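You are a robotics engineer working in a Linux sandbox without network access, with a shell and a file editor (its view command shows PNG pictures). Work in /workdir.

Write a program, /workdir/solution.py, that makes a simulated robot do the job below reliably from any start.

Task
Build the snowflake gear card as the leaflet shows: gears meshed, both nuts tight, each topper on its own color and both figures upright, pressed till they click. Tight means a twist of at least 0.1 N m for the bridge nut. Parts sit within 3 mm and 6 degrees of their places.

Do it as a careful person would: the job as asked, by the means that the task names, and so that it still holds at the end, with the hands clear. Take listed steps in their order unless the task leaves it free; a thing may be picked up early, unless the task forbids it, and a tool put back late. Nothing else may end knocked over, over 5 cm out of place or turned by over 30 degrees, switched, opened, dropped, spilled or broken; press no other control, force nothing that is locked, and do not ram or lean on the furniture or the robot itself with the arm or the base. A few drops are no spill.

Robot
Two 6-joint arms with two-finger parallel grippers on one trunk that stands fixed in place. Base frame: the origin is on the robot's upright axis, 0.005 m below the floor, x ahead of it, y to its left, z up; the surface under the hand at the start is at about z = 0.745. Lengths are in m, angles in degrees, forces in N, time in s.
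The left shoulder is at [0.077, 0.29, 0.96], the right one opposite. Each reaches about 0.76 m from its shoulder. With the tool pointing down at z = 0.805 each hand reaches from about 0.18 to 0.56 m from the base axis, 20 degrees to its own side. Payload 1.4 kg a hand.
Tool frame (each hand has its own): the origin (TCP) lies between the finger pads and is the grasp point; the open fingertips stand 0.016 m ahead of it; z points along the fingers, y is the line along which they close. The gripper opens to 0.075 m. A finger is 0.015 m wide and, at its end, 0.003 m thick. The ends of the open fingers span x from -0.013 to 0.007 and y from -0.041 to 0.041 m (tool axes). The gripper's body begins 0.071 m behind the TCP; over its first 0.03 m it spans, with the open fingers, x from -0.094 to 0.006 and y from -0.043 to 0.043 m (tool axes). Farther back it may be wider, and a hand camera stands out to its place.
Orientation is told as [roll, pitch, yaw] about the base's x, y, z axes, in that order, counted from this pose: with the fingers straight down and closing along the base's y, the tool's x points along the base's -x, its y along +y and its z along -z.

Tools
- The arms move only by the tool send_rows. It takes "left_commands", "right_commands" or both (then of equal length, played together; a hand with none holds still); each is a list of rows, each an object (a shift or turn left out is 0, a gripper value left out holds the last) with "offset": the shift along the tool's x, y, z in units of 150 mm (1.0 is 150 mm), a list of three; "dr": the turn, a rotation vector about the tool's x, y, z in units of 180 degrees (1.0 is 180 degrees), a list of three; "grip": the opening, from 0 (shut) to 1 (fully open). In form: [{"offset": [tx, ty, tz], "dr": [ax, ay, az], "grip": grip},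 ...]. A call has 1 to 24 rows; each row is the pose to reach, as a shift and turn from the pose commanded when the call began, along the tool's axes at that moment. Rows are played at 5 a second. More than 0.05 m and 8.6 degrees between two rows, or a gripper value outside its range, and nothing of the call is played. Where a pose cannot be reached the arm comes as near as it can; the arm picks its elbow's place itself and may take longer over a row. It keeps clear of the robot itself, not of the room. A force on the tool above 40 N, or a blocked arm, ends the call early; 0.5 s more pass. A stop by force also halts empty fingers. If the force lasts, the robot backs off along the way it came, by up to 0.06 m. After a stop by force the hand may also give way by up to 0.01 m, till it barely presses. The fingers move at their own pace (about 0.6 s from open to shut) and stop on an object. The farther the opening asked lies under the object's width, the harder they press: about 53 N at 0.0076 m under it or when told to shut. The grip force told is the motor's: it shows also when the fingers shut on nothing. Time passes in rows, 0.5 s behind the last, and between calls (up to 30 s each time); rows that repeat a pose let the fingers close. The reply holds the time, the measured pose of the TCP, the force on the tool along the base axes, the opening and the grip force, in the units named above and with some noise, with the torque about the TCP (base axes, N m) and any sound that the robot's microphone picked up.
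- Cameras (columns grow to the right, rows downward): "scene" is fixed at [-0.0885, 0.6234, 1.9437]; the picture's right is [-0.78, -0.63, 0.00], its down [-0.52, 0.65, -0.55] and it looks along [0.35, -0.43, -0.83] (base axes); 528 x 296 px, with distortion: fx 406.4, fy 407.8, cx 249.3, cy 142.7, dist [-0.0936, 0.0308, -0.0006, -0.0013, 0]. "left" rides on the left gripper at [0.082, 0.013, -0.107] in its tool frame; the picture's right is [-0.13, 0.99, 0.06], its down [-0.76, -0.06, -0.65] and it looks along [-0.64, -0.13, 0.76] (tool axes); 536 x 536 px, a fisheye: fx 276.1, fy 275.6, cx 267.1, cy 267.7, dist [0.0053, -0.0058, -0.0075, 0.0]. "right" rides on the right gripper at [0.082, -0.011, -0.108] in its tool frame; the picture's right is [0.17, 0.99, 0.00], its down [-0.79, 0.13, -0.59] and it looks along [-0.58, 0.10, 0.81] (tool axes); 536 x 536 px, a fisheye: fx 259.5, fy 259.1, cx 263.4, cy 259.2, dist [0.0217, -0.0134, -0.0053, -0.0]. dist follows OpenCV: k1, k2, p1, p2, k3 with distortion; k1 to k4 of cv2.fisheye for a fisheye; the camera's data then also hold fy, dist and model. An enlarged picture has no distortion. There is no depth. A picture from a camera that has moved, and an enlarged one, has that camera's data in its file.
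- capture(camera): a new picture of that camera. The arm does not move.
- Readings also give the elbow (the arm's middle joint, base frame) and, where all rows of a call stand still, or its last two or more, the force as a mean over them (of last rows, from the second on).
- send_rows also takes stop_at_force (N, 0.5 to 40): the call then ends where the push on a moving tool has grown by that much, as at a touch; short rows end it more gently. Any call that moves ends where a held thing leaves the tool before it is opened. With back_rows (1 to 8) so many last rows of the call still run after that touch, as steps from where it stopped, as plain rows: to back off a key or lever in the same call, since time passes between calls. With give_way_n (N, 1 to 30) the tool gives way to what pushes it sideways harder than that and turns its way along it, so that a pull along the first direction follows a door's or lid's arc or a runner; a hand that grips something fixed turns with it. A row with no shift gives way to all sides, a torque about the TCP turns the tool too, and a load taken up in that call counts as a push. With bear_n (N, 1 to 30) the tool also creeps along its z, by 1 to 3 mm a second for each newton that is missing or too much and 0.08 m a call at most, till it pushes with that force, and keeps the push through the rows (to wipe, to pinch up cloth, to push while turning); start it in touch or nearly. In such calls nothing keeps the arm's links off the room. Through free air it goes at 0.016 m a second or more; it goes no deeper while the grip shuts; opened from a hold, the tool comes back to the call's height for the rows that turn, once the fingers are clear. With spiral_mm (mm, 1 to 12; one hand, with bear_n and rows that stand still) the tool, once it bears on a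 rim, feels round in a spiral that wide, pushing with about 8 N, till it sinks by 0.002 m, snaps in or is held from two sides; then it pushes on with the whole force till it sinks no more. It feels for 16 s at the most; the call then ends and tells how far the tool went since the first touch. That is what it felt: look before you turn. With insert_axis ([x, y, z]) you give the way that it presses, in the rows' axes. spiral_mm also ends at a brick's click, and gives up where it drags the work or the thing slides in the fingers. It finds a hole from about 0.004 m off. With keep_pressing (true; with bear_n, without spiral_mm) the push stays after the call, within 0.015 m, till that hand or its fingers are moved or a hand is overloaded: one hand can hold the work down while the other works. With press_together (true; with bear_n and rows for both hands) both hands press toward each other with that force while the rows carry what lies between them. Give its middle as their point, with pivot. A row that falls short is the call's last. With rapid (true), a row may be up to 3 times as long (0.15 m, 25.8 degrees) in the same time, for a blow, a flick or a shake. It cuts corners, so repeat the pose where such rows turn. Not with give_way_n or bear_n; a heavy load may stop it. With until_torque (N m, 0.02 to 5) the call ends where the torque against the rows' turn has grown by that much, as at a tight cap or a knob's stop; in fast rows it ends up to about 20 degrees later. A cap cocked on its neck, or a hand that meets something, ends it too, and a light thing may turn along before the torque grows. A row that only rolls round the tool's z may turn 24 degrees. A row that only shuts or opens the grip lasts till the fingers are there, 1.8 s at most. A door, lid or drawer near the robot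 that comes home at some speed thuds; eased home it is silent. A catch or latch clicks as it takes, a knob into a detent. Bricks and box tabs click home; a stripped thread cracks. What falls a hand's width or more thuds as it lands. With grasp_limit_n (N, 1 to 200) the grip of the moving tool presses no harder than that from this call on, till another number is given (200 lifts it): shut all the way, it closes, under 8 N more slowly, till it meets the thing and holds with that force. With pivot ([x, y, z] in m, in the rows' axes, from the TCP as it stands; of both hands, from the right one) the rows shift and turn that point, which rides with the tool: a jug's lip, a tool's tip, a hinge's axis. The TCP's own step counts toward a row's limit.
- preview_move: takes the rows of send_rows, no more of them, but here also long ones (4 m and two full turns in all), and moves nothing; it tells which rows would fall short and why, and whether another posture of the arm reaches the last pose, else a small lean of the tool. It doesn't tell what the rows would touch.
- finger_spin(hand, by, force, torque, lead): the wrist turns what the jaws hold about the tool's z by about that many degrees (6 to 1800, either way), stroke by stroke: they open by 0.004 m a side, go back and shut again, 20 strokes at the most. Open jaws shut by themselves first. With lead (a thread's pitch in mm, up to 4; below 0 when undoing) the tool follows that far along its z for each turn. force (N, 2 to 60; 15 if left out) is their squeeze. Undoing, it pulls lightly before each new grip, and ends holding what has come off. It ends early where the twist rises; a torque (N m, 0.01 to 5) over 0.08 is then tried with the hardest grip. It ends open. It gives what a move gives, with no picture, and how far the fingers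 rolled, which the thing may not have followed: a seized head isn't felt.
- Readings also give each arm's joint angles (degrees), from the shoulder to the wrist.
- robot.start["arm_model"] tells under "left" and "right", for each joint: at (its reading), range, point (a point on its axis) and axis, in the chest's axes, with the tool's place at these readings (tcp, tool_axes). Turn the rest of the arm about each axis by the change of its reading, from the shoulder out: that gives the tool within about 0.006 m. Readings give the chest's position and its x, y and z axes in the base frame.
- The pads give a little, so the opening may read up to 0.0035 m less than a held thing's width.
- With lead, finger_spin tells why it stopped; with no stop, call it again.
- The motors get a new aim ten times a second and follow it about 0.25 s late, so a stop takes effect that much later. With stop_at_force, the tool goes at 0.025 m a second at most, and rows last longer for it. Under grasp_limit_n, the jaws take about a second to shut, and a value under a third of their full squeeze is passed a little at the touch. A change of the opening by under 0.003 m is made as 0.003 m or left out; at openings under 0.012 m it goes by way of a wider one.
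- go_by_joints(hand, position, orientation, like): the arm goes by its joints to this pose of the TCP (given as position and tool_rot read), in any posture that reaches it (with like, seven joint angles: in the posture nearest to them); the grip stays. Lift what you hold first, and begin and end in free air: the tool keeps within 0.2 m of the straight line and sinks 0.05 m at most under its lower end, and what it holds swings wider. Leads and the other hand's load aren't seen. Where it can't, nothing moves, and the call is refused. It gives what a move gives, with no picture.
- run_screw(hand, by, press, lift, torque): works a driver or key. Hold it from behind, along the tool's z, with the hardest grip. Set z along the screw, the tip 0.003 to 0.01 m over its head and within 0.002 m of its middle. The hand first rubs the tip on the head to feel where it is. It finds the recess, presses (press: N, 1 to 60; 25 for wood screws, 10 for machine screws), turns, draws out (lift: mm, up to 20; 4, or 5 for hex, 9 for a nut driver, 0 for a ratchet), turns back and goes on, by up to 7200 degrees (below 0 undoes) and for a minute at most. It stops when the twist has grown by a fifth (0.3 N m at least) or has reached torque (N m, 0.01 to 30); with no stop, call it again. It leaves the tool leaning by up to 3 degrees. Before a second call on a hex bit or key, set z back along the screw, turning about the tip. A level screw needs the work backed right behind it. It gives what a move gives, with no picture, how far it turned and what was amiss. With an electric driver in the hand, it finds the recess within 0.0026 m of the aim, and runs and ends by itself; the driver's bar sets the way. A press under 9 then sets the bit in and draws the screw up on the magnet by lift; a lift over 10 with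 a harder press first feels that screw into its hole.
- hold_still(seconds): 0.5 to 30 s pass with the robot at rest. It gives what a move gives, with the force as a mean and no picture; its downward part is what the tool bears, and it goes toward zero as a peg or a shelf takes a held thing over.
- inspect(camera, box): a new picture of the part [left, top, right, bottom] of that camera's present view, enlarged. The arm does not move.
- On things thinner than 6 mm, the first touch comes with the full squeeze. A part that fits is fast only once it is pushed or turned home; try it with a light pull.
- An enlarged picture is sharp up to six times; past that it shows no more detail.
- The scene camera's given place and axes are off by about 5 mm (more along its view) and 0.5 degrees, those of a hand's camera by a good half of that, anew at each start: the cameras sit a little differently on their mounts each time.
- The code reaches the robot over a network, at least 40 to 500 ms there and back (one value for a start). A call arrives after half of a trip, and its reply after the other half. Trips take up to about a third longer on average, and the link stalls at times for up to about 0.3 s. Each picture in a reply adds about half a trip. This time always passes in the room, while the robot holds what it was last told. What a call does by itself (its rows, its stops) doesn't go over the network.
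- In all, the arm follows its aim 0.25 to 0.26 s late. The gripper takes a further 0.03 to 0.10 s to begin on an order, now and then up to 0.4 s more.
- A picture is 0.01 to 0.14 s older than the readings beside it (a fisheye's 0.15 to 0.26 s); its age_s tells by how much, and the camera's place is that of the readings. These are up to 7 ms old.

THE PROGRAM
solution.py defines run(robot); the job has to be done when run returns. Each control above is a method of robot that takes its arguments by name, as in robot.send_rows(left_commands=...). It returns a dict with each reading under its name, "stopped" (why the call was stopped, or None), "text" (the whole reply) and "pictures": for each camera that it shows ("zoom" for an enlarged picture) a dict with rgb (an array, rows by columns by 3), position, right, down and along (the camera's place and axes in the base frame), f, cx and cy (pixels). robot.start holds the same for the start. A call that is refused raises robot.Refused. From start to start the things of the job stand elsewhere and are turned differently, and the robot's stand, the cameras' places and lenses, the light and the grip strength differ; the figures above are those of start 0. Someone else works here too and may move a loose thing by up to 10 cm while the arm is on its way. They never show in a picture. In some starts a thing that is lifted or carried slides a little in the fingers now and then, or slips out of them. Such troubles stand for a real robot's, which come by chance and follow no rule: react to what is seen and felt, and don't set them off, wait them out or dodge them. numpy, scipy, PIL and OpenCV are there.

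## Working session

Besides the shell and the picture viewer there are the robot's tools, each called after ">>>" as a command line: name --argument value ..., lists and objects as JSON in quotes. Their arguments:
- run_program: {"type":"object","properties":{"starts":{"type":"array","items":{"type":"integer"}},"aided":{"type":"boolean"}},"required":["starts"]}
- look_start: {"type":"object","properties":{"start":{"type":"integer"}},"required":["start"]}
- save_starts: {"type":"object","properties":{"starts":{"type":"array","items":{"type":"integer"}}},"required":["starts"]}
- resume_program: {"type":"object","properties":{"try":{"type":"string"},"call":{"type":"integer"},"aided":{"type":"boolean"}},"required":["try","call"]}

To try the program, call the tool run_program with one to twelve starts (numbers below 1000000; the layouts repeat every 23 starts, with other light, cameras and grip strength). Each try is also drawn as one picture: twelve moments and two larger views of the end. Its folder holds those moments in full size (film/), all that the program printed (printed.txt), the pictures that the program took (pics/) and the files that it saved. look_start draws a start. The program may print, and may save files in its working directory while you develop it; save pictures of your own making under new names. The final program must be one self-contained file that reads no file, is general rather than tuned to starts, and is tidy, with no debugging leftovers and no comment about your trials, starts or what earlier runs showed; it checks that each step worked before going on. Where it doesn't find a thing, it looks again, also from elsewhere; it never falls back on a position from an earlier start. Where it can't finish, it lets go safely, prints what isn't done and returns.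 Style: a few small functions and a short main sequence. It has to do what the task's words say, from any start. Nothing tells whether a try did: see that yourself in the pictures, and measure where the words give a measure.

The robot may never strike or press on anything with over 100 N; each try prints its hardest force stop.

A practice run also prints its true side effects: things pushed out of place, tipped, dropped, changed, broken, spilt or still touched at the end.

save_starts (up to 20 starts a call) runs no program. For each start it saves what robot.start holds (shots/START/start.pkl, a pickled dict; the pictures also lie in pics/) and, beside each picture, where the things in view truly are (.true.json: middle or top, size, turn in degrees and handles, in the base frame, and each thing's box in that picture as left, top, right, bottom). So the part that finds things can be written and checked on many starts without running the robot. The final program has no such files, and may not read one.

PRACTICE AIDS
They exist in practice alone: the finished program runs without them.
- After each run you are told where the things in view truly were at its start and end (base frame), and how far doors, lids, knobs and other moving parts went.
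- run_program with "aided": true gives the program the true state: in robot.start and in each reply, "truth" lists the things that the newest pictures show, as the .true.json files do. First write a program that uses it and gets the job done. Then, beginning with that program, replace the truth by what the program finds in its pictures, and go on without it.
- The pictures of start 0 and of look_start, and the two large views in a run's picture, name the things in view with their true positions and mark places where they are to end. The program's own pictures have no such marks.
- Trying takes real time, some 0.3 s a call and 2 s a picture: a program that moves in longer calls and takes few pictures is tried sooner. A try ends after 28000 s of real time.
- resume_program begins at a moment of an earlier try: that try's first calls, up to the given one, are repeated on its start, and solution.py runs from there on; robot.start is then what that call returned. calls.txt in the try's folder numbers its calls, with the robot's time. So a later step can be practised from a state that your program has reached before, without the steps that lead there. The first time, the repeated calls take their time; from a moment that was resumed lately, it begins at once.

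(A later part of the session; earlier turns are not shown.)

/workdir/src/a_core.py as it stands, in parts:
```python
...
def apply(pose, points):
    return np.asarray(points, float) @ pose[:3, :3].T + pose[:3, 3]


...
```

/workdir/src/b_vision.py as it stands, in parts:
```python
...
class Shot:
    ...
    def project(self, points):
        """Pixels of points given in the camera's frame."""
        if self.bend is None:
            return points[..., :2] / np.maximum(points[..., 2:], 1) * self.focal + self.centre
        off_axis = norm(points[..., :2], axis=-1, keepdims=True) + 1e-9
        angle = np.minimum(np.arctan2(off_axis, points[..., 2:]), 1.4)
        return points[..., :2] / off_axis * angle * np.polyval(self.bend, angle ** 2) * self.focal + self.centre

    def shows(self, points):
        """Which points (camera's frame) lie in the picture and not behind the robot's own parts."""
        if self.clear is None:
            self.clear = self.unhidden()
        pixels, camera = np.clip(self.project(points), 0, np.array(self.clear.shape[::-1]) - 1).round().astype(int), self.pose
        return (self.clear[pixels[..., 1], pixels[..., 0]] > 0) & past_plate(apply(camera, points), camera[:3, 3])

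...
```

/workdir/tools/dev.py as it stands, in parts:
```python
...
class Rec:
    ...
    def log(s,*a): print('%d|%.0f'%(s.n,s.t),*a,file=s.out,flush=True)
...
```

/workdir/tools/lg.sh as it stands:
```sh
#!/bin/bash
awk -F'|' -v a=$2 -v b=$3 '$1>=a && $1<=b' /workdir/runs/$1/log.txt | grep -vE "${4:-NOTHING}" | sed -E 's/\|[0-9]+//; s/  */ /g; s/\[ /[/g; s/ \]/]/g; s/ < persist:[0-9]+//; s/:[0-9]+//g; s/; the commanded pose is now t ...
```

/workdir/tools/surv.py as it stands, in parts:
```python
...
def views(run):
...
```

View /tmp/m.png

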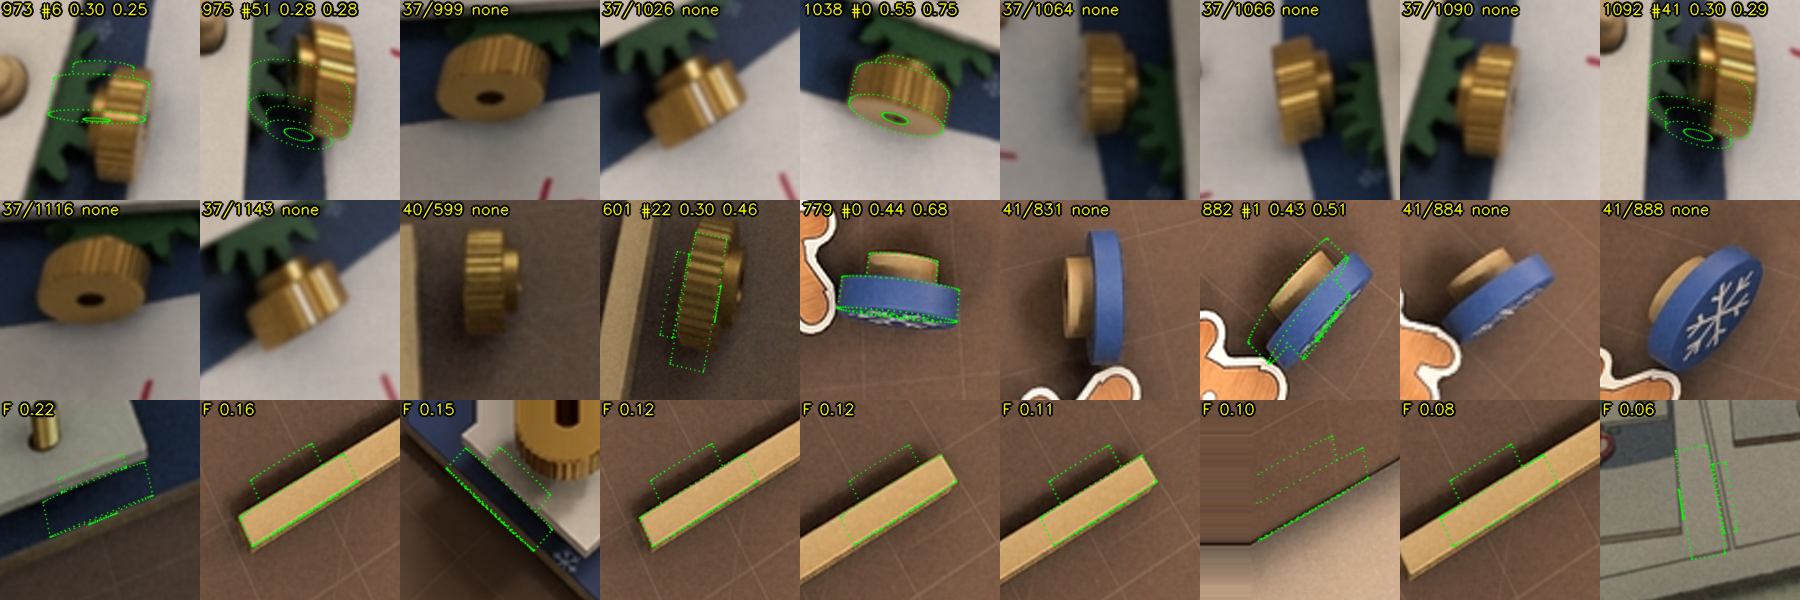

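```bash
cd /workdir; export W=170; for a in "032_start1 843 853" "032_start10 496 504" "032_start3 311 318" "032_start3 366 373" "033_start25 153 158"; do echo "# $a"; tools/lg.sh $a "stops so far|card |track" | tail -4; done; cat > /tmp/l7.py <<'E'
import sys; sys.path.insert(0,'/workdir/tools')
from surv import *
ims=[]
for run in sorted(glob.glob('runs/03[48]_start*')):
    B,V=views(run[5:]); out={}
    for s,pt in V:
        lg=np.log(cv2.GaussianBlur(s.rgb,None,2).astype(float)+10); t=(lg[...,0]-lg[...,1])+1j*(lg[...,2]-lg[...,1])
        plane,(b,r1,r2)=B.board
        for name,p in [(q.kind.name+(q.colour or ''),apply(q.pose,(q.kind.mark+(6,0,0) if q.kind is NUT else q.kind.mark+(9,0,0) if q.kind is not MAN else q.kind.mark+(3,-3,0))*B.unit)) for q in B.loose]+[('board',apply(plane,(x,y,0))) for x,y in((-250,-20),(250,100),(0,110))]+[('rest',apply(plane,(*r1[:2],9))),('snow',apply(B.card,(-60,-50,0))),('table',apply(plane,(400,0,-6)))]:
            c=apply(inv(s.pose),p[None])
            if s.shows(c)[0]: x,y=s.project(c)[0].astype(int); out.setdefault(name,[]).append(t[y,x])
    print(run[-8:],' '.join('%s %.2f%+.2f'%(k[:5],np.median(np.real(out.get(k,[0]))),np.median(np.imag(out.get(k,[0])))) for k in('nut','board','rest','table','snow','gingerbread man','yellow gear')))
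E
python /tmp/l7.py
```

```text
# 032_start1 843 853
848 seen [350.7 25.64 26.61] [-13.7 1.32 4.21]
848 carry 0.8
850 carry 0.1
851 TEXT stopped in row 23 (right hand): the held thing left the tool
# 032_start10 496 504
500 lower 13 [0.49 0.15 1.38] bias [1.26 -0.21 -0.98]
501 gripped 39.8 of 40.9 [0.68 0.68 1.29]
502 TEXT stopped in row 6 (left hand): the held thing left the tool
504 TROUBLE 3 play < follow < glide < lift < pick < fit_part stopped in row 6 (left hand): the held thing left the tool
# 032_start3 311 318
314 lower 13 [-0.88 0.16 0.58] bias [0. 0. 0.]
315 gripped 42.9 of 43.9 [-0.22 -0.01 0.79]
316 TEXT stopped in row 6 (left hand): the held thing left the tool
318 TROUBLE 0 play < follow < glide < lift < pick < fit_part stopped in row 6 (left hand): the held thing left the tool
# 032_start3 366 373
368 seen [-0.47 -0.51 23.36] [-1.61 0.47 -0.08]
368 carry 1.0
370 carry 0.9
371 TEXT stopped in row 9 (left hand): the held thing left the tool
# 033_start25 153 158
155 lower 25 [-0.88 0.68 -1.9] bias [0. 0. 0.]
156 TEXT stopped in row 3 (left hand): the held thing left the tool
158 TROUBLE 0 play < follow < lower < take < fetch < fit_part < fit_gear stopped in row 3 (left hand): the held thing left the tool
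_start11 nut 0.34-0.64 board 0.23-0.11 rest 0.18-0.23 table 0.11-0.11 snow 0.05+0.01 ginge 0.00+0.00 yello 0.29-0.62
_start13 nut 0.28-0.87 board 0.20-0.22 rest 0.05-0.11 table 0.01-0.15 snow 0.02-0.06 ginge 0.37-0.44 yello 0.28-0.77
_start14 nut 0.26-0.81 board 0.21-0.20 rest 0.18-0.34 table 0.08-0.10 snow 0.00-0.05 ginge 0.41-0.43 yello 0.24-0.63
_start15 nut 0.25-0.79 board 0.20-0.08 rest 0.11-0.19 table 0.06-0.17 snow -0.04+0.05 ginge 0.33-0.48 yello 0.15-0.66
_start16 nut 0.20-0.94 board 0.23-0.18 rest 0.05-0.07 table 0.11-0.16 snow 0.04-0.02 ginge 0.26-0.25 yello 0.24-0.64
_start17 nut 0.27-0.73 board 0.21-0.15 rest 0.14-0.28 table 0.11-0.14 snow 0.00+0.00 ginge 0.00+0.00 yello 0.18-0.94
_start18 nut 0.37-0.83 board 0.31-0.17 rest 0.27-0.33 table 0.21-0.18 snow 0.12+0.00 ginge 0.53-0.36 yello 0.33-0.68
_start19 nut 0.18-0.70 board 0.20-0.13 rest 0.19-0.30 table 0.06-0.09 snow 0.04+0.02 ginge 0.16-0.19 yello 0.21-0.86
_start20 nut 0.26-0.74 board 0.16-0.13 rest 0.14-0.27 table 0.02-0.12 snow -0.05+0.02 ginge 0.34-0.30 yello 0.20-0.61
_start21 nut 0.22-0.73 board 0.18-0.15 rest -0.00-0.10 table 0.05-0.09 snow -0.02-0.06 ginge 0.29-0.31 yello 0.20-0.41
_start22 nut 0.30-0.75 board 0.26-0.12 rest 0.07-0.07 table 0.16-0.17 snow 0.05-0.02 ginge 0.45-0.32 yello 0.27-0.87
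_start30 nut 0.19-0.61 board 0.18-0.09 rest 0.13-0.26 table 0.03-0.15 snow -0.03+0.00 ginge 0.00+0.00 yello 0.17-0.55
start100 nut 0.29-0.73 board 0.21-0.20 rest 0.04-0.11 table 0.06-0.25 snow 0.02-0.08 ginge 0.26-0.42 yello 0.28-0.57
start101 nut 0.28-0.70 board 0.22-0.14 rest 0.14-0.17 table 0.13-0.06 snow 0.04+0.01 ginge 0.35-0.36 yello 0.22-0.43
start102 nut 0.25-0.60 board 0.18-0.01 rest 0.16-0.16 table 0.03-0.10 snow -0.02+0.06 ginge 0.35-0.14 yello 0.20-0.57
start103 nut 0.31-0.78 board 0.27-0.10 rest 0.22-0.27 table 0.11-0.21 snow 0.05+0.00 ginge 0.00+0.00 yello 0.28-1.00
_start92 nut 0.24-0.79 board 0.24-0.14 rest 0.22-0.31 table 0.10-0.08 snow 0.04-0.03 ginge 0.39-0.35 yello 0.32-0.89
_start93 nut 0.26-0.91 board 0.20-0.16 rest 0.21-0.21 table 0.06-0.12 snow 0.02+0.02 ginge 0.29-0.40 yello 0.22-1.00
_start94 nut 0.10-0.49 board 0.25-0.23 rest 0.21-0.35 table 0.10-0.28 snow 0.06-0.09 ginge 0.22-0.30 yello 0.26-0.79
_start95 nut 0.13-0.67 board 0.14-0.12 rest -0.03-0.08 table -0.01-0.06 snow -0.05-0.04 ginge 0.26-0.31 yello 0.19-0.72
_start96 nut 0.29-0.77 board 0.21-0.12 rest 0.19-0.23 table 0.15-0.12 snow 0.01-0.01 ginge 0.41-0.30 yello 0.21-0.60
_start97 nut 0.30-0.63 board 0.27-0.12 rest 0.25-0.30 table 0.10-0.09 snow 0.08+0.04 ginge 0.22-0.14 yello 0.28-0.39
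_start98 nut 0.17-0.67 board 0.20-0.20 rest 0.05-0.13 table 0.00-0.13 snow 0.02-0.09 ginge 0.14-0.20 yello 0.22-0.70
_start99 nut 0.29-0.68 board 0.26-0.07 rest 0.24-0.29 table 0.13-0.05 snow 0.08+0.02 ginge 0.00+0.00 yello 0.31-0.65
```

```bash
cd /workdir; ls; wc -l src/*; ls runs | tail -20; df -h /workdir | tail -1
```

```text
pics
runs
shots
solution.py
src
start0
tools
  303 src/a_core.py
  207 src/b_vision.py
  317 src/c_kit.py
   52 src/d_calib.py
  239 src/e_bench.py
  142 src/f_plan.py
  418 src/g_handle.py
   96 src/h_main.py
 1774 total
037_start64
037_start65
037_start66
037_start67
037_start68
037_start69
037_start70
037_start71
038_start100
038_start101
038_start102
038_start103
038_start92
038_start93
038_start94
038_start95
038_start96
038_start97
038_start98
038_start99
/dev/vda        252G   14G   68G  17% /
```

```bash
cd /workdir; cat src/a_core.py src/b_*.py
```

```text
"""Builds the snowflake gear card.

Robot poses are in millimetres and radians. The kit is described in its own units (the card is
220 units long); how many millimetres a unit has is measured at the start.
"""
import contextlib
import functools
import itertools
import re

import cv2
import numpy as np
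from numpy.linalg import inv, norm
from scipy import fft, ndimage, optimize
from scipy.spatial import KDTree
from scipy.spatial.transform import Rotation

DEG = np.pi / 180
X, Y, Z = np.eye(3)


class Trouble(Exception):
    """A step did not work out."""


class Stopped(Trouble):
    """The robot ended a move early."""


# ---------------------------------------------------------------- geometry

def frame(shift=(0, 0, 0), turn=(0, 0, 0)):
    pose = np.eye(4)
    pose[:3, :3] = cv2.Rodrigues(np.array(turn, float))[0]
    pose[:3, 3] = shift
    return pose


def apply(pose, points):
    return np.asarray(points, float) @ pose[:3, :3].T + pose[:3, 3]


def apply_each(poses, points):
    return points @ np.swapaxes(poses[..., :3, :3], -1, -2) + poses[..., None, :3, 3]


def rotvec(pose):
    return Rotation.from_matrix(pose[:3, :3]).as_rotvec()


def yaw(pose):
    return np.arctan2(pose[1, 0] - pose[0, 1], pose[0, 0] + pose[1, 1])


def tilt(pose):
    return np.arccos(min(1, pose[2, 2]))


def wrap(angle, period=2 * np.pi):
    return (angle + period / 2) % period - period / 2


def between(a, b, share):
    """The pose that share of the straight way from a to b."""
    step = inv(a) @ b
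    return a @ frame(step[:3, 3] * share, rotvec(step) * share)


def raised(pose, height):
    return frame(Z * height) @ pose


def hand_pose(point, heading, lean, roll=0):
    """The camera looks along heading; the fingers lean that way by lean, and sideways by roll."""
    return frame(point, Z * heading) @ frame(turn=X * roll) @ frame(turn=Y * (np.pi - lean))


# ---------------------------------------------------------------- arms

LINKS = [((0, 0, 0), Z), ((20, 0, 0), Y), ((0, 0, 264), Y), ((245, 0, 60), Y), ((0, 0, -73.9), X), ((0, 0, 0), Z)]
TOOL = frame((-44.5, 0, -166.4), Y * np.pi)
JOINT_RANGE = np.array([[-140, -85, -66, -175, -85, -116], [140, 110, 83, -3, 85, 116]]) * DEG
MID_POSTURE = np.array([0, 18, 18, -36, 0, 0]) * DEG
STIFFNESS = np.array([80, 80, 80, 10, 10, 10]) * 1e3      # N mm per radian
FRICTION = np.array([.19, .98, .46, .43, .3, .26]) * DEG  # how far a joint trails its command
SAG = np.array([0, .19, .06, .06, 0, 0]) * DEG


class Arm:
    """One arm. `q` are the joints as read, `aim` as commanded; `pose` is where the hand truly is."""

    def __init__(self, robot, name):
        self.robot, self.name, self.partner = robot, name, None
        self.side = 1 if name == "left" else -1
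        self.shoulder = np.array([60, 300 * self.side, 960.])
        self.errors = np.zeros((3, 6))                    # per joint: offset, flex, backlash
        self.slack, self.drift, self.fade = np.zeros(6), np.zeros(3), 50
        self.strain, self.clicked = 0, False
        self.q = self.aim = self.joints(self.read_pose(robot.start))
        self.read(robot.start)
        self.mount = self.told_mount = inv(self.read_pose(robot.start)) @ camera_pose(robot.start["pictures"][name])

    def chain(self, q, jacobian=True):
        """The hand's pose, and the Jacobian, at joints q."""
        pose, points, axes = frame(self.shoulder), [], []
        for (shift, axis), angle in zip(LINKS, q):
            pose = pose @ frame(shift, axis * angle)
            points.append(pose[:3, 3])
            axes.append(pose[:3, :3] @ axis)
        pose = pose @ TOOL
        return (pose, np.c_[np.cross(axes, pose[:3, 3] - points), axes].T) if jacobian else pose

    def joints(self, poses):
        """The joints that give a pose, or each of many; NaN beyond the arm's length."""
        wrist = np.moveaxis(poses @ inv(TOOL), (-2, -1), (0, 1))
        x, y, z = (wrist[n, 3] - self.shoulder[n] for n in range(3))
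        swing = np.arctan2(y, x)
        outward = wrist[0] * np.cos(swing) + wrist[1] * np.sin(swing)
        across = wrist[1] * np.cos(swing) - wrist[0] * np.sin(swing)
        pitch = np.arctan2(outward[2], wrist[2, 2])
        out, up = np.hypot(x, y) - 20 + 73.9 * np.sin(pitch), z + 73.9 * np.cos(pitch)
        fore = np.hypot(245, 60)
        cosine = (out ** 2 + up ** 2 - 264 ** 2 - fore ** 2) / (2 * 264 * fore)
        bend = np.arccos(np.where(abs(cosine) < 1, cosine, np.nan))
        lift = np.arctan2(out, up) - np.arctan2(fore * np.sin(bend), 264 + fore * cosine)
        elbow = bend - np.arctan2(245, 60)
        return np.stack([swing, lift, elbow, pitch - lift - elbow, -np.arcsin(np.clip(across[2], -1, 1)),
                         np.arctan2(across[0], across[1])], -1)

    def error_terms(self, q, slack):
        """What each joint's offset, flex under the hand's weight and backlash are multiplied by."""
        pose, jacobian = self.chain(q)
        lever = -jacobian.T @ np.r_[Z, np.cross(pose[:3, :3] @ (-40, 0, -120), Z)] / 500
        return np.array([np.ones(6), lever, slack])

    def drift_at(self, q):
        """The hand lies a fixed way from where its joints put it, but less so as the elbow straightens."""
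        outward = abs(self.drift[0] * np.cos(q[..., :1]) + self.drift[1] * np.sin(q[..., :1])) + 1e-6
        return self.drift * np.minimum(1, self.fade * np.sin((q[..., 2:3] + 1.33) / 2) / outward)

    def true_pose(self, q, terms=None):
        terms = self.error_terms(q, self.slack) if terms is None else terms
        return frame(self.drift_at(q)) @ self.chain(q + (self.errors * terms).sum(0), False)

    @property
    def pose(self):
        return self.true_pose(self.q)

    def readings(self, poses, error):
        drift, moved = self.drift, poses.copy()
        for _ in range(8):
            moved[..., :3, 3] = poses[..., :3, 3] - drift
            q = self.joints(moved) - error
            drift, before = self.drift_at(q), drift
            if not (abs(drift - before) > .02).any():
                break
        return q

    def solve_roughly(self, poses):
        return self.readings(poses, (self.errors * self.error_terms(MID_POSTURE, np.zeros(6))).sum(0))

    def solve(self, pose):
        """The joint readings at which the hand is truly at a pose."""
        q = self.solve_roughly(pose)
        return self.readings(pose, (self.errors * self.error_terms(q, self.slack)).sum(0)) if np.isfinite(q).all() else q

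    def margin(self, poses):
        """How far the joints stay from their limits at each pose; negative where it is out of reach."""
        q = self.solve_roughly(poses)
        return np.nan_to_num(np.minimum(q - JOINT_RANGE[0], JOINT_RANGE[1] - q).min(-1), nan=-1)

    def read_pose(self, reply):
        turn = Rotation.from_euler("xyz", reply[self.name + "_tool_rot"], degrees=True).as_rotvec()
        return frame(np.multiply(reply[self.name + "_position"], 1000), turn) @ frame(turn=Y * np.pi)

    def note(self, pose):
        q = self.joints(pose)
        self.q, self.slack = q, np.clip(self.slack + (q - self.q) / (.2 * DEG), -1, 1)

    def read(self, reply):
        self.note(self.read_pose(reply))
        self.width, self.twist = reply[self.name + "_gripper_width"] * 1000, reply[self.name + "_torque"][2]
        return reply

    def call(self, control, **arguments):
        try:
            reply = getattr(self.robot, control)(**arguments)
        except self.robot.Refused as refusal:
            raise Trouble(refusal) from None
        self.clicked |= bool(re.search("^heard.*(snap|click)", reply["text"], re.MULTILINE))
        return reply

    def resync(self, aim):
        """Commands an absolute pose, so that the commanded pose is known again."""
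        pose, self.aim, self.strain = self.chain(aim, False), self.q, 0
        angles = Rotation.from_matrix((pose @ frame(turn=Y * np.pi))[:3, :3]).as_euler("xyz", degrees=True)
        with contextlib.suppress(Trouble):
            self.read(self.call("go_by_joints", hand=self.name, position=(pose[:3, 3] / 1000).tolist(), orientation=angles.tolist()))
            self.aim = aim

    def divide(self, a, b, rapid):
        """The rows that lead from one aim to the next."""
        size = np.max(norm((self.chain(a)[1] @ (b - a)).reshape(2, 3), axis=1) / (40, .14))
        return np.linspace(a, b, int(size / (3 if rapid else 1)) + 2)[1:]

    def play(self, aims, opening=None, **options):
        """Commands the joint aims, five a second."""
        if not np.isfinite(aims).all():
            raise Trouble("out of reach")
        aims = [step for a, b in zip([self.aim] + aims, aims) for step in self.divide(a, b, "rapid" in options)]
        grip = {} if opening is None else {"grip": float(np.clip(opening / 75, 0, 1))}
        for first in range(0, len(aims), 24):
            batch, origin = aims[first:first + 24], inv(self.chain(self.aim, False))
            steps = [origin @ self.chain(aim, False) for aim in batch]
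            rows = [{"offset": (s[:3, 3] / 150).round(9).tolist(), "dr": (rotvec(s) / np.pi).round(9).tolist(), **grip}
                    for s in steps]
            reply = self.read(self.call("send_rows", **{self.name + "_commands": rows}, **options))
            self.aim = batch[-1]
            if reply["stopped"] or "out of reach" in reply["text"]:
                self.partner.read(reply)
                for arm in (self.partner, self):
                    arm.resync(arm.q)
                raise Stopped(reply["stopped"]) if reply["stopped"] else Trouble("out of reach")

    def grip(self, opening):
        try:
            self.play([self.aim], opening)
        except Trouble as trouble:
            if "force" in str(trouble) and opening < self.width:
                raise
            self.play([self.aim], opening)

    def press(self, force):
        """Pushes straight down with a force (N) on what the hand touches."""
        before, self.strain = self.strain, -force * self.chain(self.q)[1][2] / STIFFNESS
        self.play([self.aim + (self.strain - before) * share for share in (.25, .5, .75, 1, 1)])

    def relax(self):
        if np.any(self.strain):
            self.press(0)

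    def follow(self, path, **options):
        """Runs through joint readings, leading each joint by its friction."""
        aims, last, lead, self.strain = [], self.q, np.zeros(6), 0
        for q in path:
            lead, last = np.clip(lead + (q - last) / (.03 * DEG), -1, 1), q
            aims.append(q + lead * FRICTION - SAG)
        TRACK(self, path, lead)
        self.play(aims + aims[-1:], **options)
        TRACK(self)

    def swing(self, pose, dodge=lambda pose: pose, **options):
        """Goes to a pose, all joints together; dodge shifts each pose on the way out of harm."""
        q = self.solve(pose)
        if not np.isfinite(q).all():
            raise Trouble("out of reach")
        way = [self.true_pose(self.q + (q - self.q) * s) for s in np.linspace(0, 1, 30)]
        way = np.vstack([self.q, np.clip([self.solve(dodge(step)) for step in way], *JOINT_RANGE), q])
        way = way[np.isfinite(way).all(1)]
        speeds = np.array([self.chain(a)[1] @ (b - a) for a, b in zip(way, way[1:])])
        rows = np.r_[0, np.cumsum(np.maximum(norm(speeds[:, :3], axis=1) / 20, norm(speeds[:, 3:], axis=1) / (4 * DEG)))]
        times = eased(int(rows[-1]) + 2) * rows[-1]
        self.follow(np.transpose([np.interp(times, rows, joint) for joint in way.T]), **options)

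    def glide(self, pose, pace=8, **options):
        """Goes to a pose along a straight line, by about pace mm a row."""
        here = self.pose
        step = inv(here) @ pose
        count = int(max(norm(step[:3, 3]) / pace, norm(rotvec(step)) / (4 * DEG))) + 2
        shift = self.q - self.solve(here)
        self.follow([self.solve(between(here, pose, s)) + shift for s in eased(count)], **options)

    def lift(self, height):
        self.glide(raised(self.pose, height))

    def lower(self, pose, height, bias=(0, 0, 0), **options):
        """Comes straight down to a pose from that height, aiming off by bias."""
        heights = height * np.r_[1, 1, 1 - eased(int(height / 3) + 2)]
        self.follow([self.solve(frame(Z * step + bias) @ pose) for step in heights], **options)
        LOG("   lower %.0f" % height, (self.pose - pose)[:3, 3], "bias", np.array(bias))

    def shot(self, picture):
        self.note(camera_pose(picture) @ inv(self.told_mount))
        return Shot(picture, self)

    def look(self):
        return self.shot(self.call("capture", camera=self.name)["pictures"][self.name])

    def zoom(self, point, radius):
        """An enlarged picture of what lies within radius of a point."""
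        lens = Shot(self.robot.start["pictures"][self.name], self)
        centre = apply(inv(lens.pose), point)
        pixels = lens.project(centre + radius * np.array([X, -X, Y, -Y]))
        half = np.clip(np.ptp(pixels, axis=0).max() / 2, 45, 200)
        middle = np.clip(pixels.mean(0), half, np.array(lens.rgb.shape[1::-1]) - half - 1)
        box = np.r_[middle - half, middle + half].astype(int).tolist()
        return self.shot(self.call("inspect", camera=self.name, box=box)["pictures"]["zoom"])


def eased(count):
    return (1 - np.cos(np.arange(1, count + 1) * np.pi / count)) / 2


# ---------------------------------------------------------------- pictures

PLATE_FRONT, PLATE_TOP = 166, 862
FINGER = np.array([(7, -.5, 15), (-3, -.5, 15), (7, 3, 15), (-3, 3, 15), (7, 23, -53), (7, 0, -70),
                   (-60, 0, -60), (-60, 12, -60)])


def camera_pose(picture):
    axes = np.array([picture["right"], picture["down"], picture["along"]]).T
    return frame(np.multiply(picture["position"], 1000), Rotation.from_matrix(axes).as_rotvec())


def past_plate(points, eye):
    """Which lines of sight pass in front of the robot's mounting plate."""
    share = np.clip((PLATE_TOP - points[..., 2]) / (eye[..., 2] - points[..., 2]), 0, 1)
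    return points[..., 0] + (eye[..., 0] - points[..., 0]) * share > PLATE_FRONT + 2


class Shot:
    """A picture from a hand camera, with the arm's state when it was taken."""

    def __init__(self, picture, arm):
        self.arm, self.q, self.width = arm, arm.q, arm.width
        self.terms = arm.error_terms(arm.q, arm.slack)
        self.rgb = picture["rgb"]
        self.focal = np.array([picture["f"], picture.get("fy", picture["f"])])
        self.centre = np.array([picture["cx"], picture["cy"]])
        self.bend = np.r_[picture["dist"][::-1], 1] if picture.get("model") == "fisheye" else None
        self.clear = None

    @property
    def pose(self):
        return self.arm.true_pose(self.q, self.terms) @ self.arm.mount

    def project(self, points):
        """Pixels of points given in the camera's frame."""
        if self.bend is None:
            return points[..., :2] / np.maximum(points[..., 2:], 1) * self.focal + self.centre
        off_axis = norm(points[..., :2], axis=-1, keepdims=True) + 1e-9
        angle = np.minimum(np.arctan2(off_axis, points[..., 2:]), 1.4)
        return points[..., :2] / off_axis * angle * np.polyval(self.bend, angle ** 2) * self.focal + self.centre

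    def shows(self, points):
        """Which points (camera's frame) lie in the picture and not behind the robot's own parts."""
        if self.clear is None:
            self.clear = self.unhidden()
        pixels, camera = np.clip(self.project(points), 0, np.array(self.clear.shape[::-1]) - 1).round().astype(int), self.pose
        return (self.clear[pixels[..., 1], pixels[..., 0]] > 0) & past_plate(apply(camera, points), camera[:3, 3])

    def unhidden(self):
        clear = np.zeros(self.rgb.shape[:2], np.uint8)
        clear[1:-1, 1:-1] = 1
        if self.bend is not None:
            rows, columns = np.indices(clear.shape)
            clear[np.hypot(columns - self.centre[0], rows - self.centre[1]) > 1.06 * self.focal[0]] = 0
        solids = [(FINGER + Y * self.width / 2) * (1, side, 1) for side in (1, -1)]
        for solid in solids + [list(itertools.product((7, -94), (55, -55), (-66, -160)))]:
            pixels = self.project(apply(inv(self.arm.mount), solid))
            cv2.fillConvexPoly(clear, cv2.convexHull(pixels.astype(np.int32)), 0)
        return cv2.erode(clear, np.ones((7, 7), np.uint8))

    def colours(self, pixels):
        return cv2.remap(self.rgb, pixels.astype(np.float32), None, cv2.INTER_CUBIC,
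                         borderMode=cv2.BORDER_REPLICATE).astype(np.float32)

    def flattened(self, plane, xs, ys):
        """The picture laid onto a plane (a pose in the camera's frame), and where that is seen."""
        points = apply(plane, np.stack(np.meshgrid(xs, ys, 0), -1)[:, :, 0])
        return self.colours(self.project(points)), self.shows(points)


# ---------------------------------------------------------------- edge models
# An edge sample is a row of: point, direction along the edge, and the way the colour changes across
# it from its left to its right as the camera sees it (zero where any change will do).

ANY, DARKER, LIGHTER = (0, 0, 0), (-.5, -1, -.25), (.5, 1, .25)


def polyline(corners, z=0, change=ANY, step=1.0, closed=True):
    corners = np.c_[corners.real, corners.imag] if np.iscomplexobj(corners) else np.array(corners, float)
    if corners.shape[1] == 2:
        corners = np.c_[corners, np.full(len(corners), z)]
    samples = []
    for a, b in list(zip(corners, np.roll(corners, -1, 0)))[:None if closed else -1]:
        count = max(1, round(norm(b - a) / step))
        samples += [np.r_[a + (b - a) * (n + .5) / count, (b - a) / norm(b - a), change] for n in range(count)]
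    return np.array(samples)


def rectangle(x, y, *style):
    return polyline([(-x, -y), (x, -y), (x, y), (-x, y)], *style)


def circle(radius, z, change=ANY, centre=(0, 0), step=1.0):
    angles = np.linspace(0, 2 * np.pi, int(2 * np.pi * radius / step), endpoint=False)
    c, s, zero = np.cos(angles), np.sin(angles), 0 * angles
    return np.c_[centre[0] + radius * c, centre[1] + radius * s, zero + z, -s, c, zero, np.tile(change, (len(c), 1))]


def flanks(post, eye):
    """The two upright outlines of a cylinder (x, y, radius, foot, top) seen from eye."""
    x, y, radius, foot, top = post
    toward = np.arctan2(eye[1] - y, eye[0] - x)
    spread = np.arccos(min(1, radius / np.hypot(eye[0] - x, eye[1] - y)))
    return np.array([(x + radius * np.cos(a), y + radius * np.sin(a), z, 0, 0, 1, *ANY)
                     for a in (toward - spread, toward + spread) for z in np.arange(foot + .5, top, .8)]).reshape(-1, 9)


def behind(points, posts, eye):
    """Which points the cylinders hide from eye."""
    hidden = np.zeros(len(points), bool)
    ray = eye - points
    for x, y, radius, foot, top in posts:
        low, high = np.sort([(level - points[:, 2]) / (ray[:, 2] + 1e-9) for level in (foot, top)], 0)
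        offset = points[:, :2] - (x, y)
        nearest = np.clip(-(offset * ray[:, :2]).sum(1) / (ray[:, :2] ** 2).sum(1), np.maximum(low, 0), high)
        hidden |= (high > 1e-4) & (norm(offset + nearest[:, None] * ray[:, :2], axis=1) < radius - .05)
    return hidden


class Shape:
    """Edge samples, cylinders whose outlines count as edges too, and cylinders that only hide."""

    def __init__(self, edges, posts=(), covers=()):
        self.edges, self.posts, self.covers = np.vstack(edges), list(posts), list(covers)

    def seen_from(self, eye):
        samples = np.vstack([self.edges] + [flanks(post, eye) for post in self.posts])
        return samples[~behind(samples[:, :3], self.posts + self.covers, eye)]


def find_edges(shot, pose, samples, reach):
    """Searches across each sample, up to reach pixels.

    Returns the edge's pixel, its normal, its strength, and how much it brightens along the normal (-1 to 1).
    """
    pixels = shot.project(apply(pose, samples[:, :3]))
    along = shot.project(apply(pose, samples[:, :3] + .01 * samples[:, 3:6])) - pixels
    normals = along[:, ::-1] * (-1, 1) / (norm(along, axis=1, keepdims=True) + 1e-12)
    steps = np.arange(-reach - 3, reach + 3.1, .5)
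    profile = shot.colours(pixels[:, None] + steps[:, None] * normals[:, None])
    slope = ndimage.gaussian_filter1d(profile, 1.8, axis=1, order=1)
    change, rows = samples[:, None, 6:], np.arange(len(samples))
    response = np.where(change.any(2), (slope * change).sum(2), norm(slope, axis=2))
    peaks = np.maximum(response, 0) * (response == ndimage.maximum_filter1d(response, 3, axis=1))
    best = np.argmax((np.sqrt(peaks) * np.exp(-(steps / reach) ** 2 / 2))[:, 5:-5], 1) + 5
    a, b, c = (response[rows, best + n] for n in (-1, 0, 1))
    found = steps[best] + np.clip((a - c) / (a - 2 * b + c - 1e-9), -1, 1) / 4
    before, after = (profile[rows, best + n].mean(1) + 10 for n in (-5, 5))
    edge = pixels + found[:, None] * normals
    a, b, c, d = (shot.colours((edge + i * normals + j * normals[:, ::-1] * (1, -1))[None])[0] for i in (-1, 1) for j in (-1, 1))
    aligned = norm(a - b + c - d, axis=1) < (.45 + .05 * reach) * norm(a + b - c - d, axis=1)
    return edge, normals, peaks[rows, best] * aligned, (after - before) / (after + before)


def fit(shot, shape, pose, unit, reaches, spread=(50, 50, 50, 1, 1, 1), own_hand=False):
    """Moves a shape's pose (in the camera's frame) onto the picture's edges.

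    spread tells how far the pose given may be off along and about its own axes. Bright areas bleed into
    dark ones; by how much is fitted too. Returns the pose and the share of the edges in view that were met.
    """
    first, size, bleed = pose, np.diag([unit, unit, unit, 1]), 0
    prior, sharp = 1 / np.square([*spread, .5]), .5 if shot.bend is not None else 1.
    for reach in reaches:
        samples = shape.seen_from(inv(pose)[:3, 3] / unit)
        samples = samples[shot.shows(apply(pose @ size, samples[:, :3])) | own_hand]
        if len(samples) < 20:
            return first, 0
        edge, normals, strength, rise = find_edges(shot, pose @ size, samples, reach)
        points = samples[:, :3] * unit

        def misses(shift=0):
            return ((shot.project(apply(pose, points + shift)) - edge) * normals).sum(1) - (bleed + .3) * rise

        pull = np.stack([misses(.01 * axis) - misses() for axis in (X, Y, Z)], 1) / .01
        jacobian = np.c_[pull, np.cross(points, pull), -rise]
        for width in (reach, reach / 2, max(reach / 4, sharp)):
            miss, moved = misses(), inv(first) @ pose
            weight = np.clip(strength / 4, 0, 1) / (1 + (miss / width) ** 2) ** 2 / (sharp + reach / 4) ** 2
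            step = np.linalg.solve(jacobian.T * weight @ jacobian + np.diag(prior),
                                   -jacobian.T @ (weight * miss) - prior * np.r_[moved[:3, 3], rotvec(moved), bleed])
            pose, bleed = pose @ frame(step[:3], step[3:6]), bleed + step[6]
    return pose, np.mean((np.abs(misses()) < sharp) & (strength > 1))


def edge_field(shot, plane, unit, half):
    """The picture's edges on a plane, one cell a unit, as complex numbers of twice their angle."""
    spots = (np.arange(-2 * half, 2 * half) - .5) / 2 * unit
    flat, seen = shot.flattened(inv(shot.pose) @ plane, spots, spots)
    flat = cv2.GaussianBlur(np.log(flat + 25), None, .8)
    slope = cv2.Sobel(flat, -1, 1, 0) + 1j * cv2.Sobel(flat, -1, 0, 1)
    energy = (abs(slope) ** 2).sum(2)
    field = -(slope ** 2).sum(2) / (energy + .02 + 6 * np.median(np.r_[energy[seen], 0])) * seen
    return field.reshape(2 * half, 2, 2 * half, 2).mean((1, 3)).astype(np.complex64)


def matches(field, outline, angles):
    """How well an outline (a function of its turn) matches an edge field at each cell, and at which of the angles."""
    spectrum, scores = fft.fft2(field), []
    for angle in angles:
        (spots, weights), turn, pattern = outline(angle), np.exp(1j * angle), np.zeros_like(field)
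        cells = np.round(spots * turn)
        np.add.at(pattern, (cells.imag.astype(int), cells.real.astype(int)), weights * turn ** 2)
        scores.append(fft.ifft2(spectrum * fft.fft2(pattern).conj()).real)
    return np.max(scores, 0), angles[np.argmax(scores, 0)]
```

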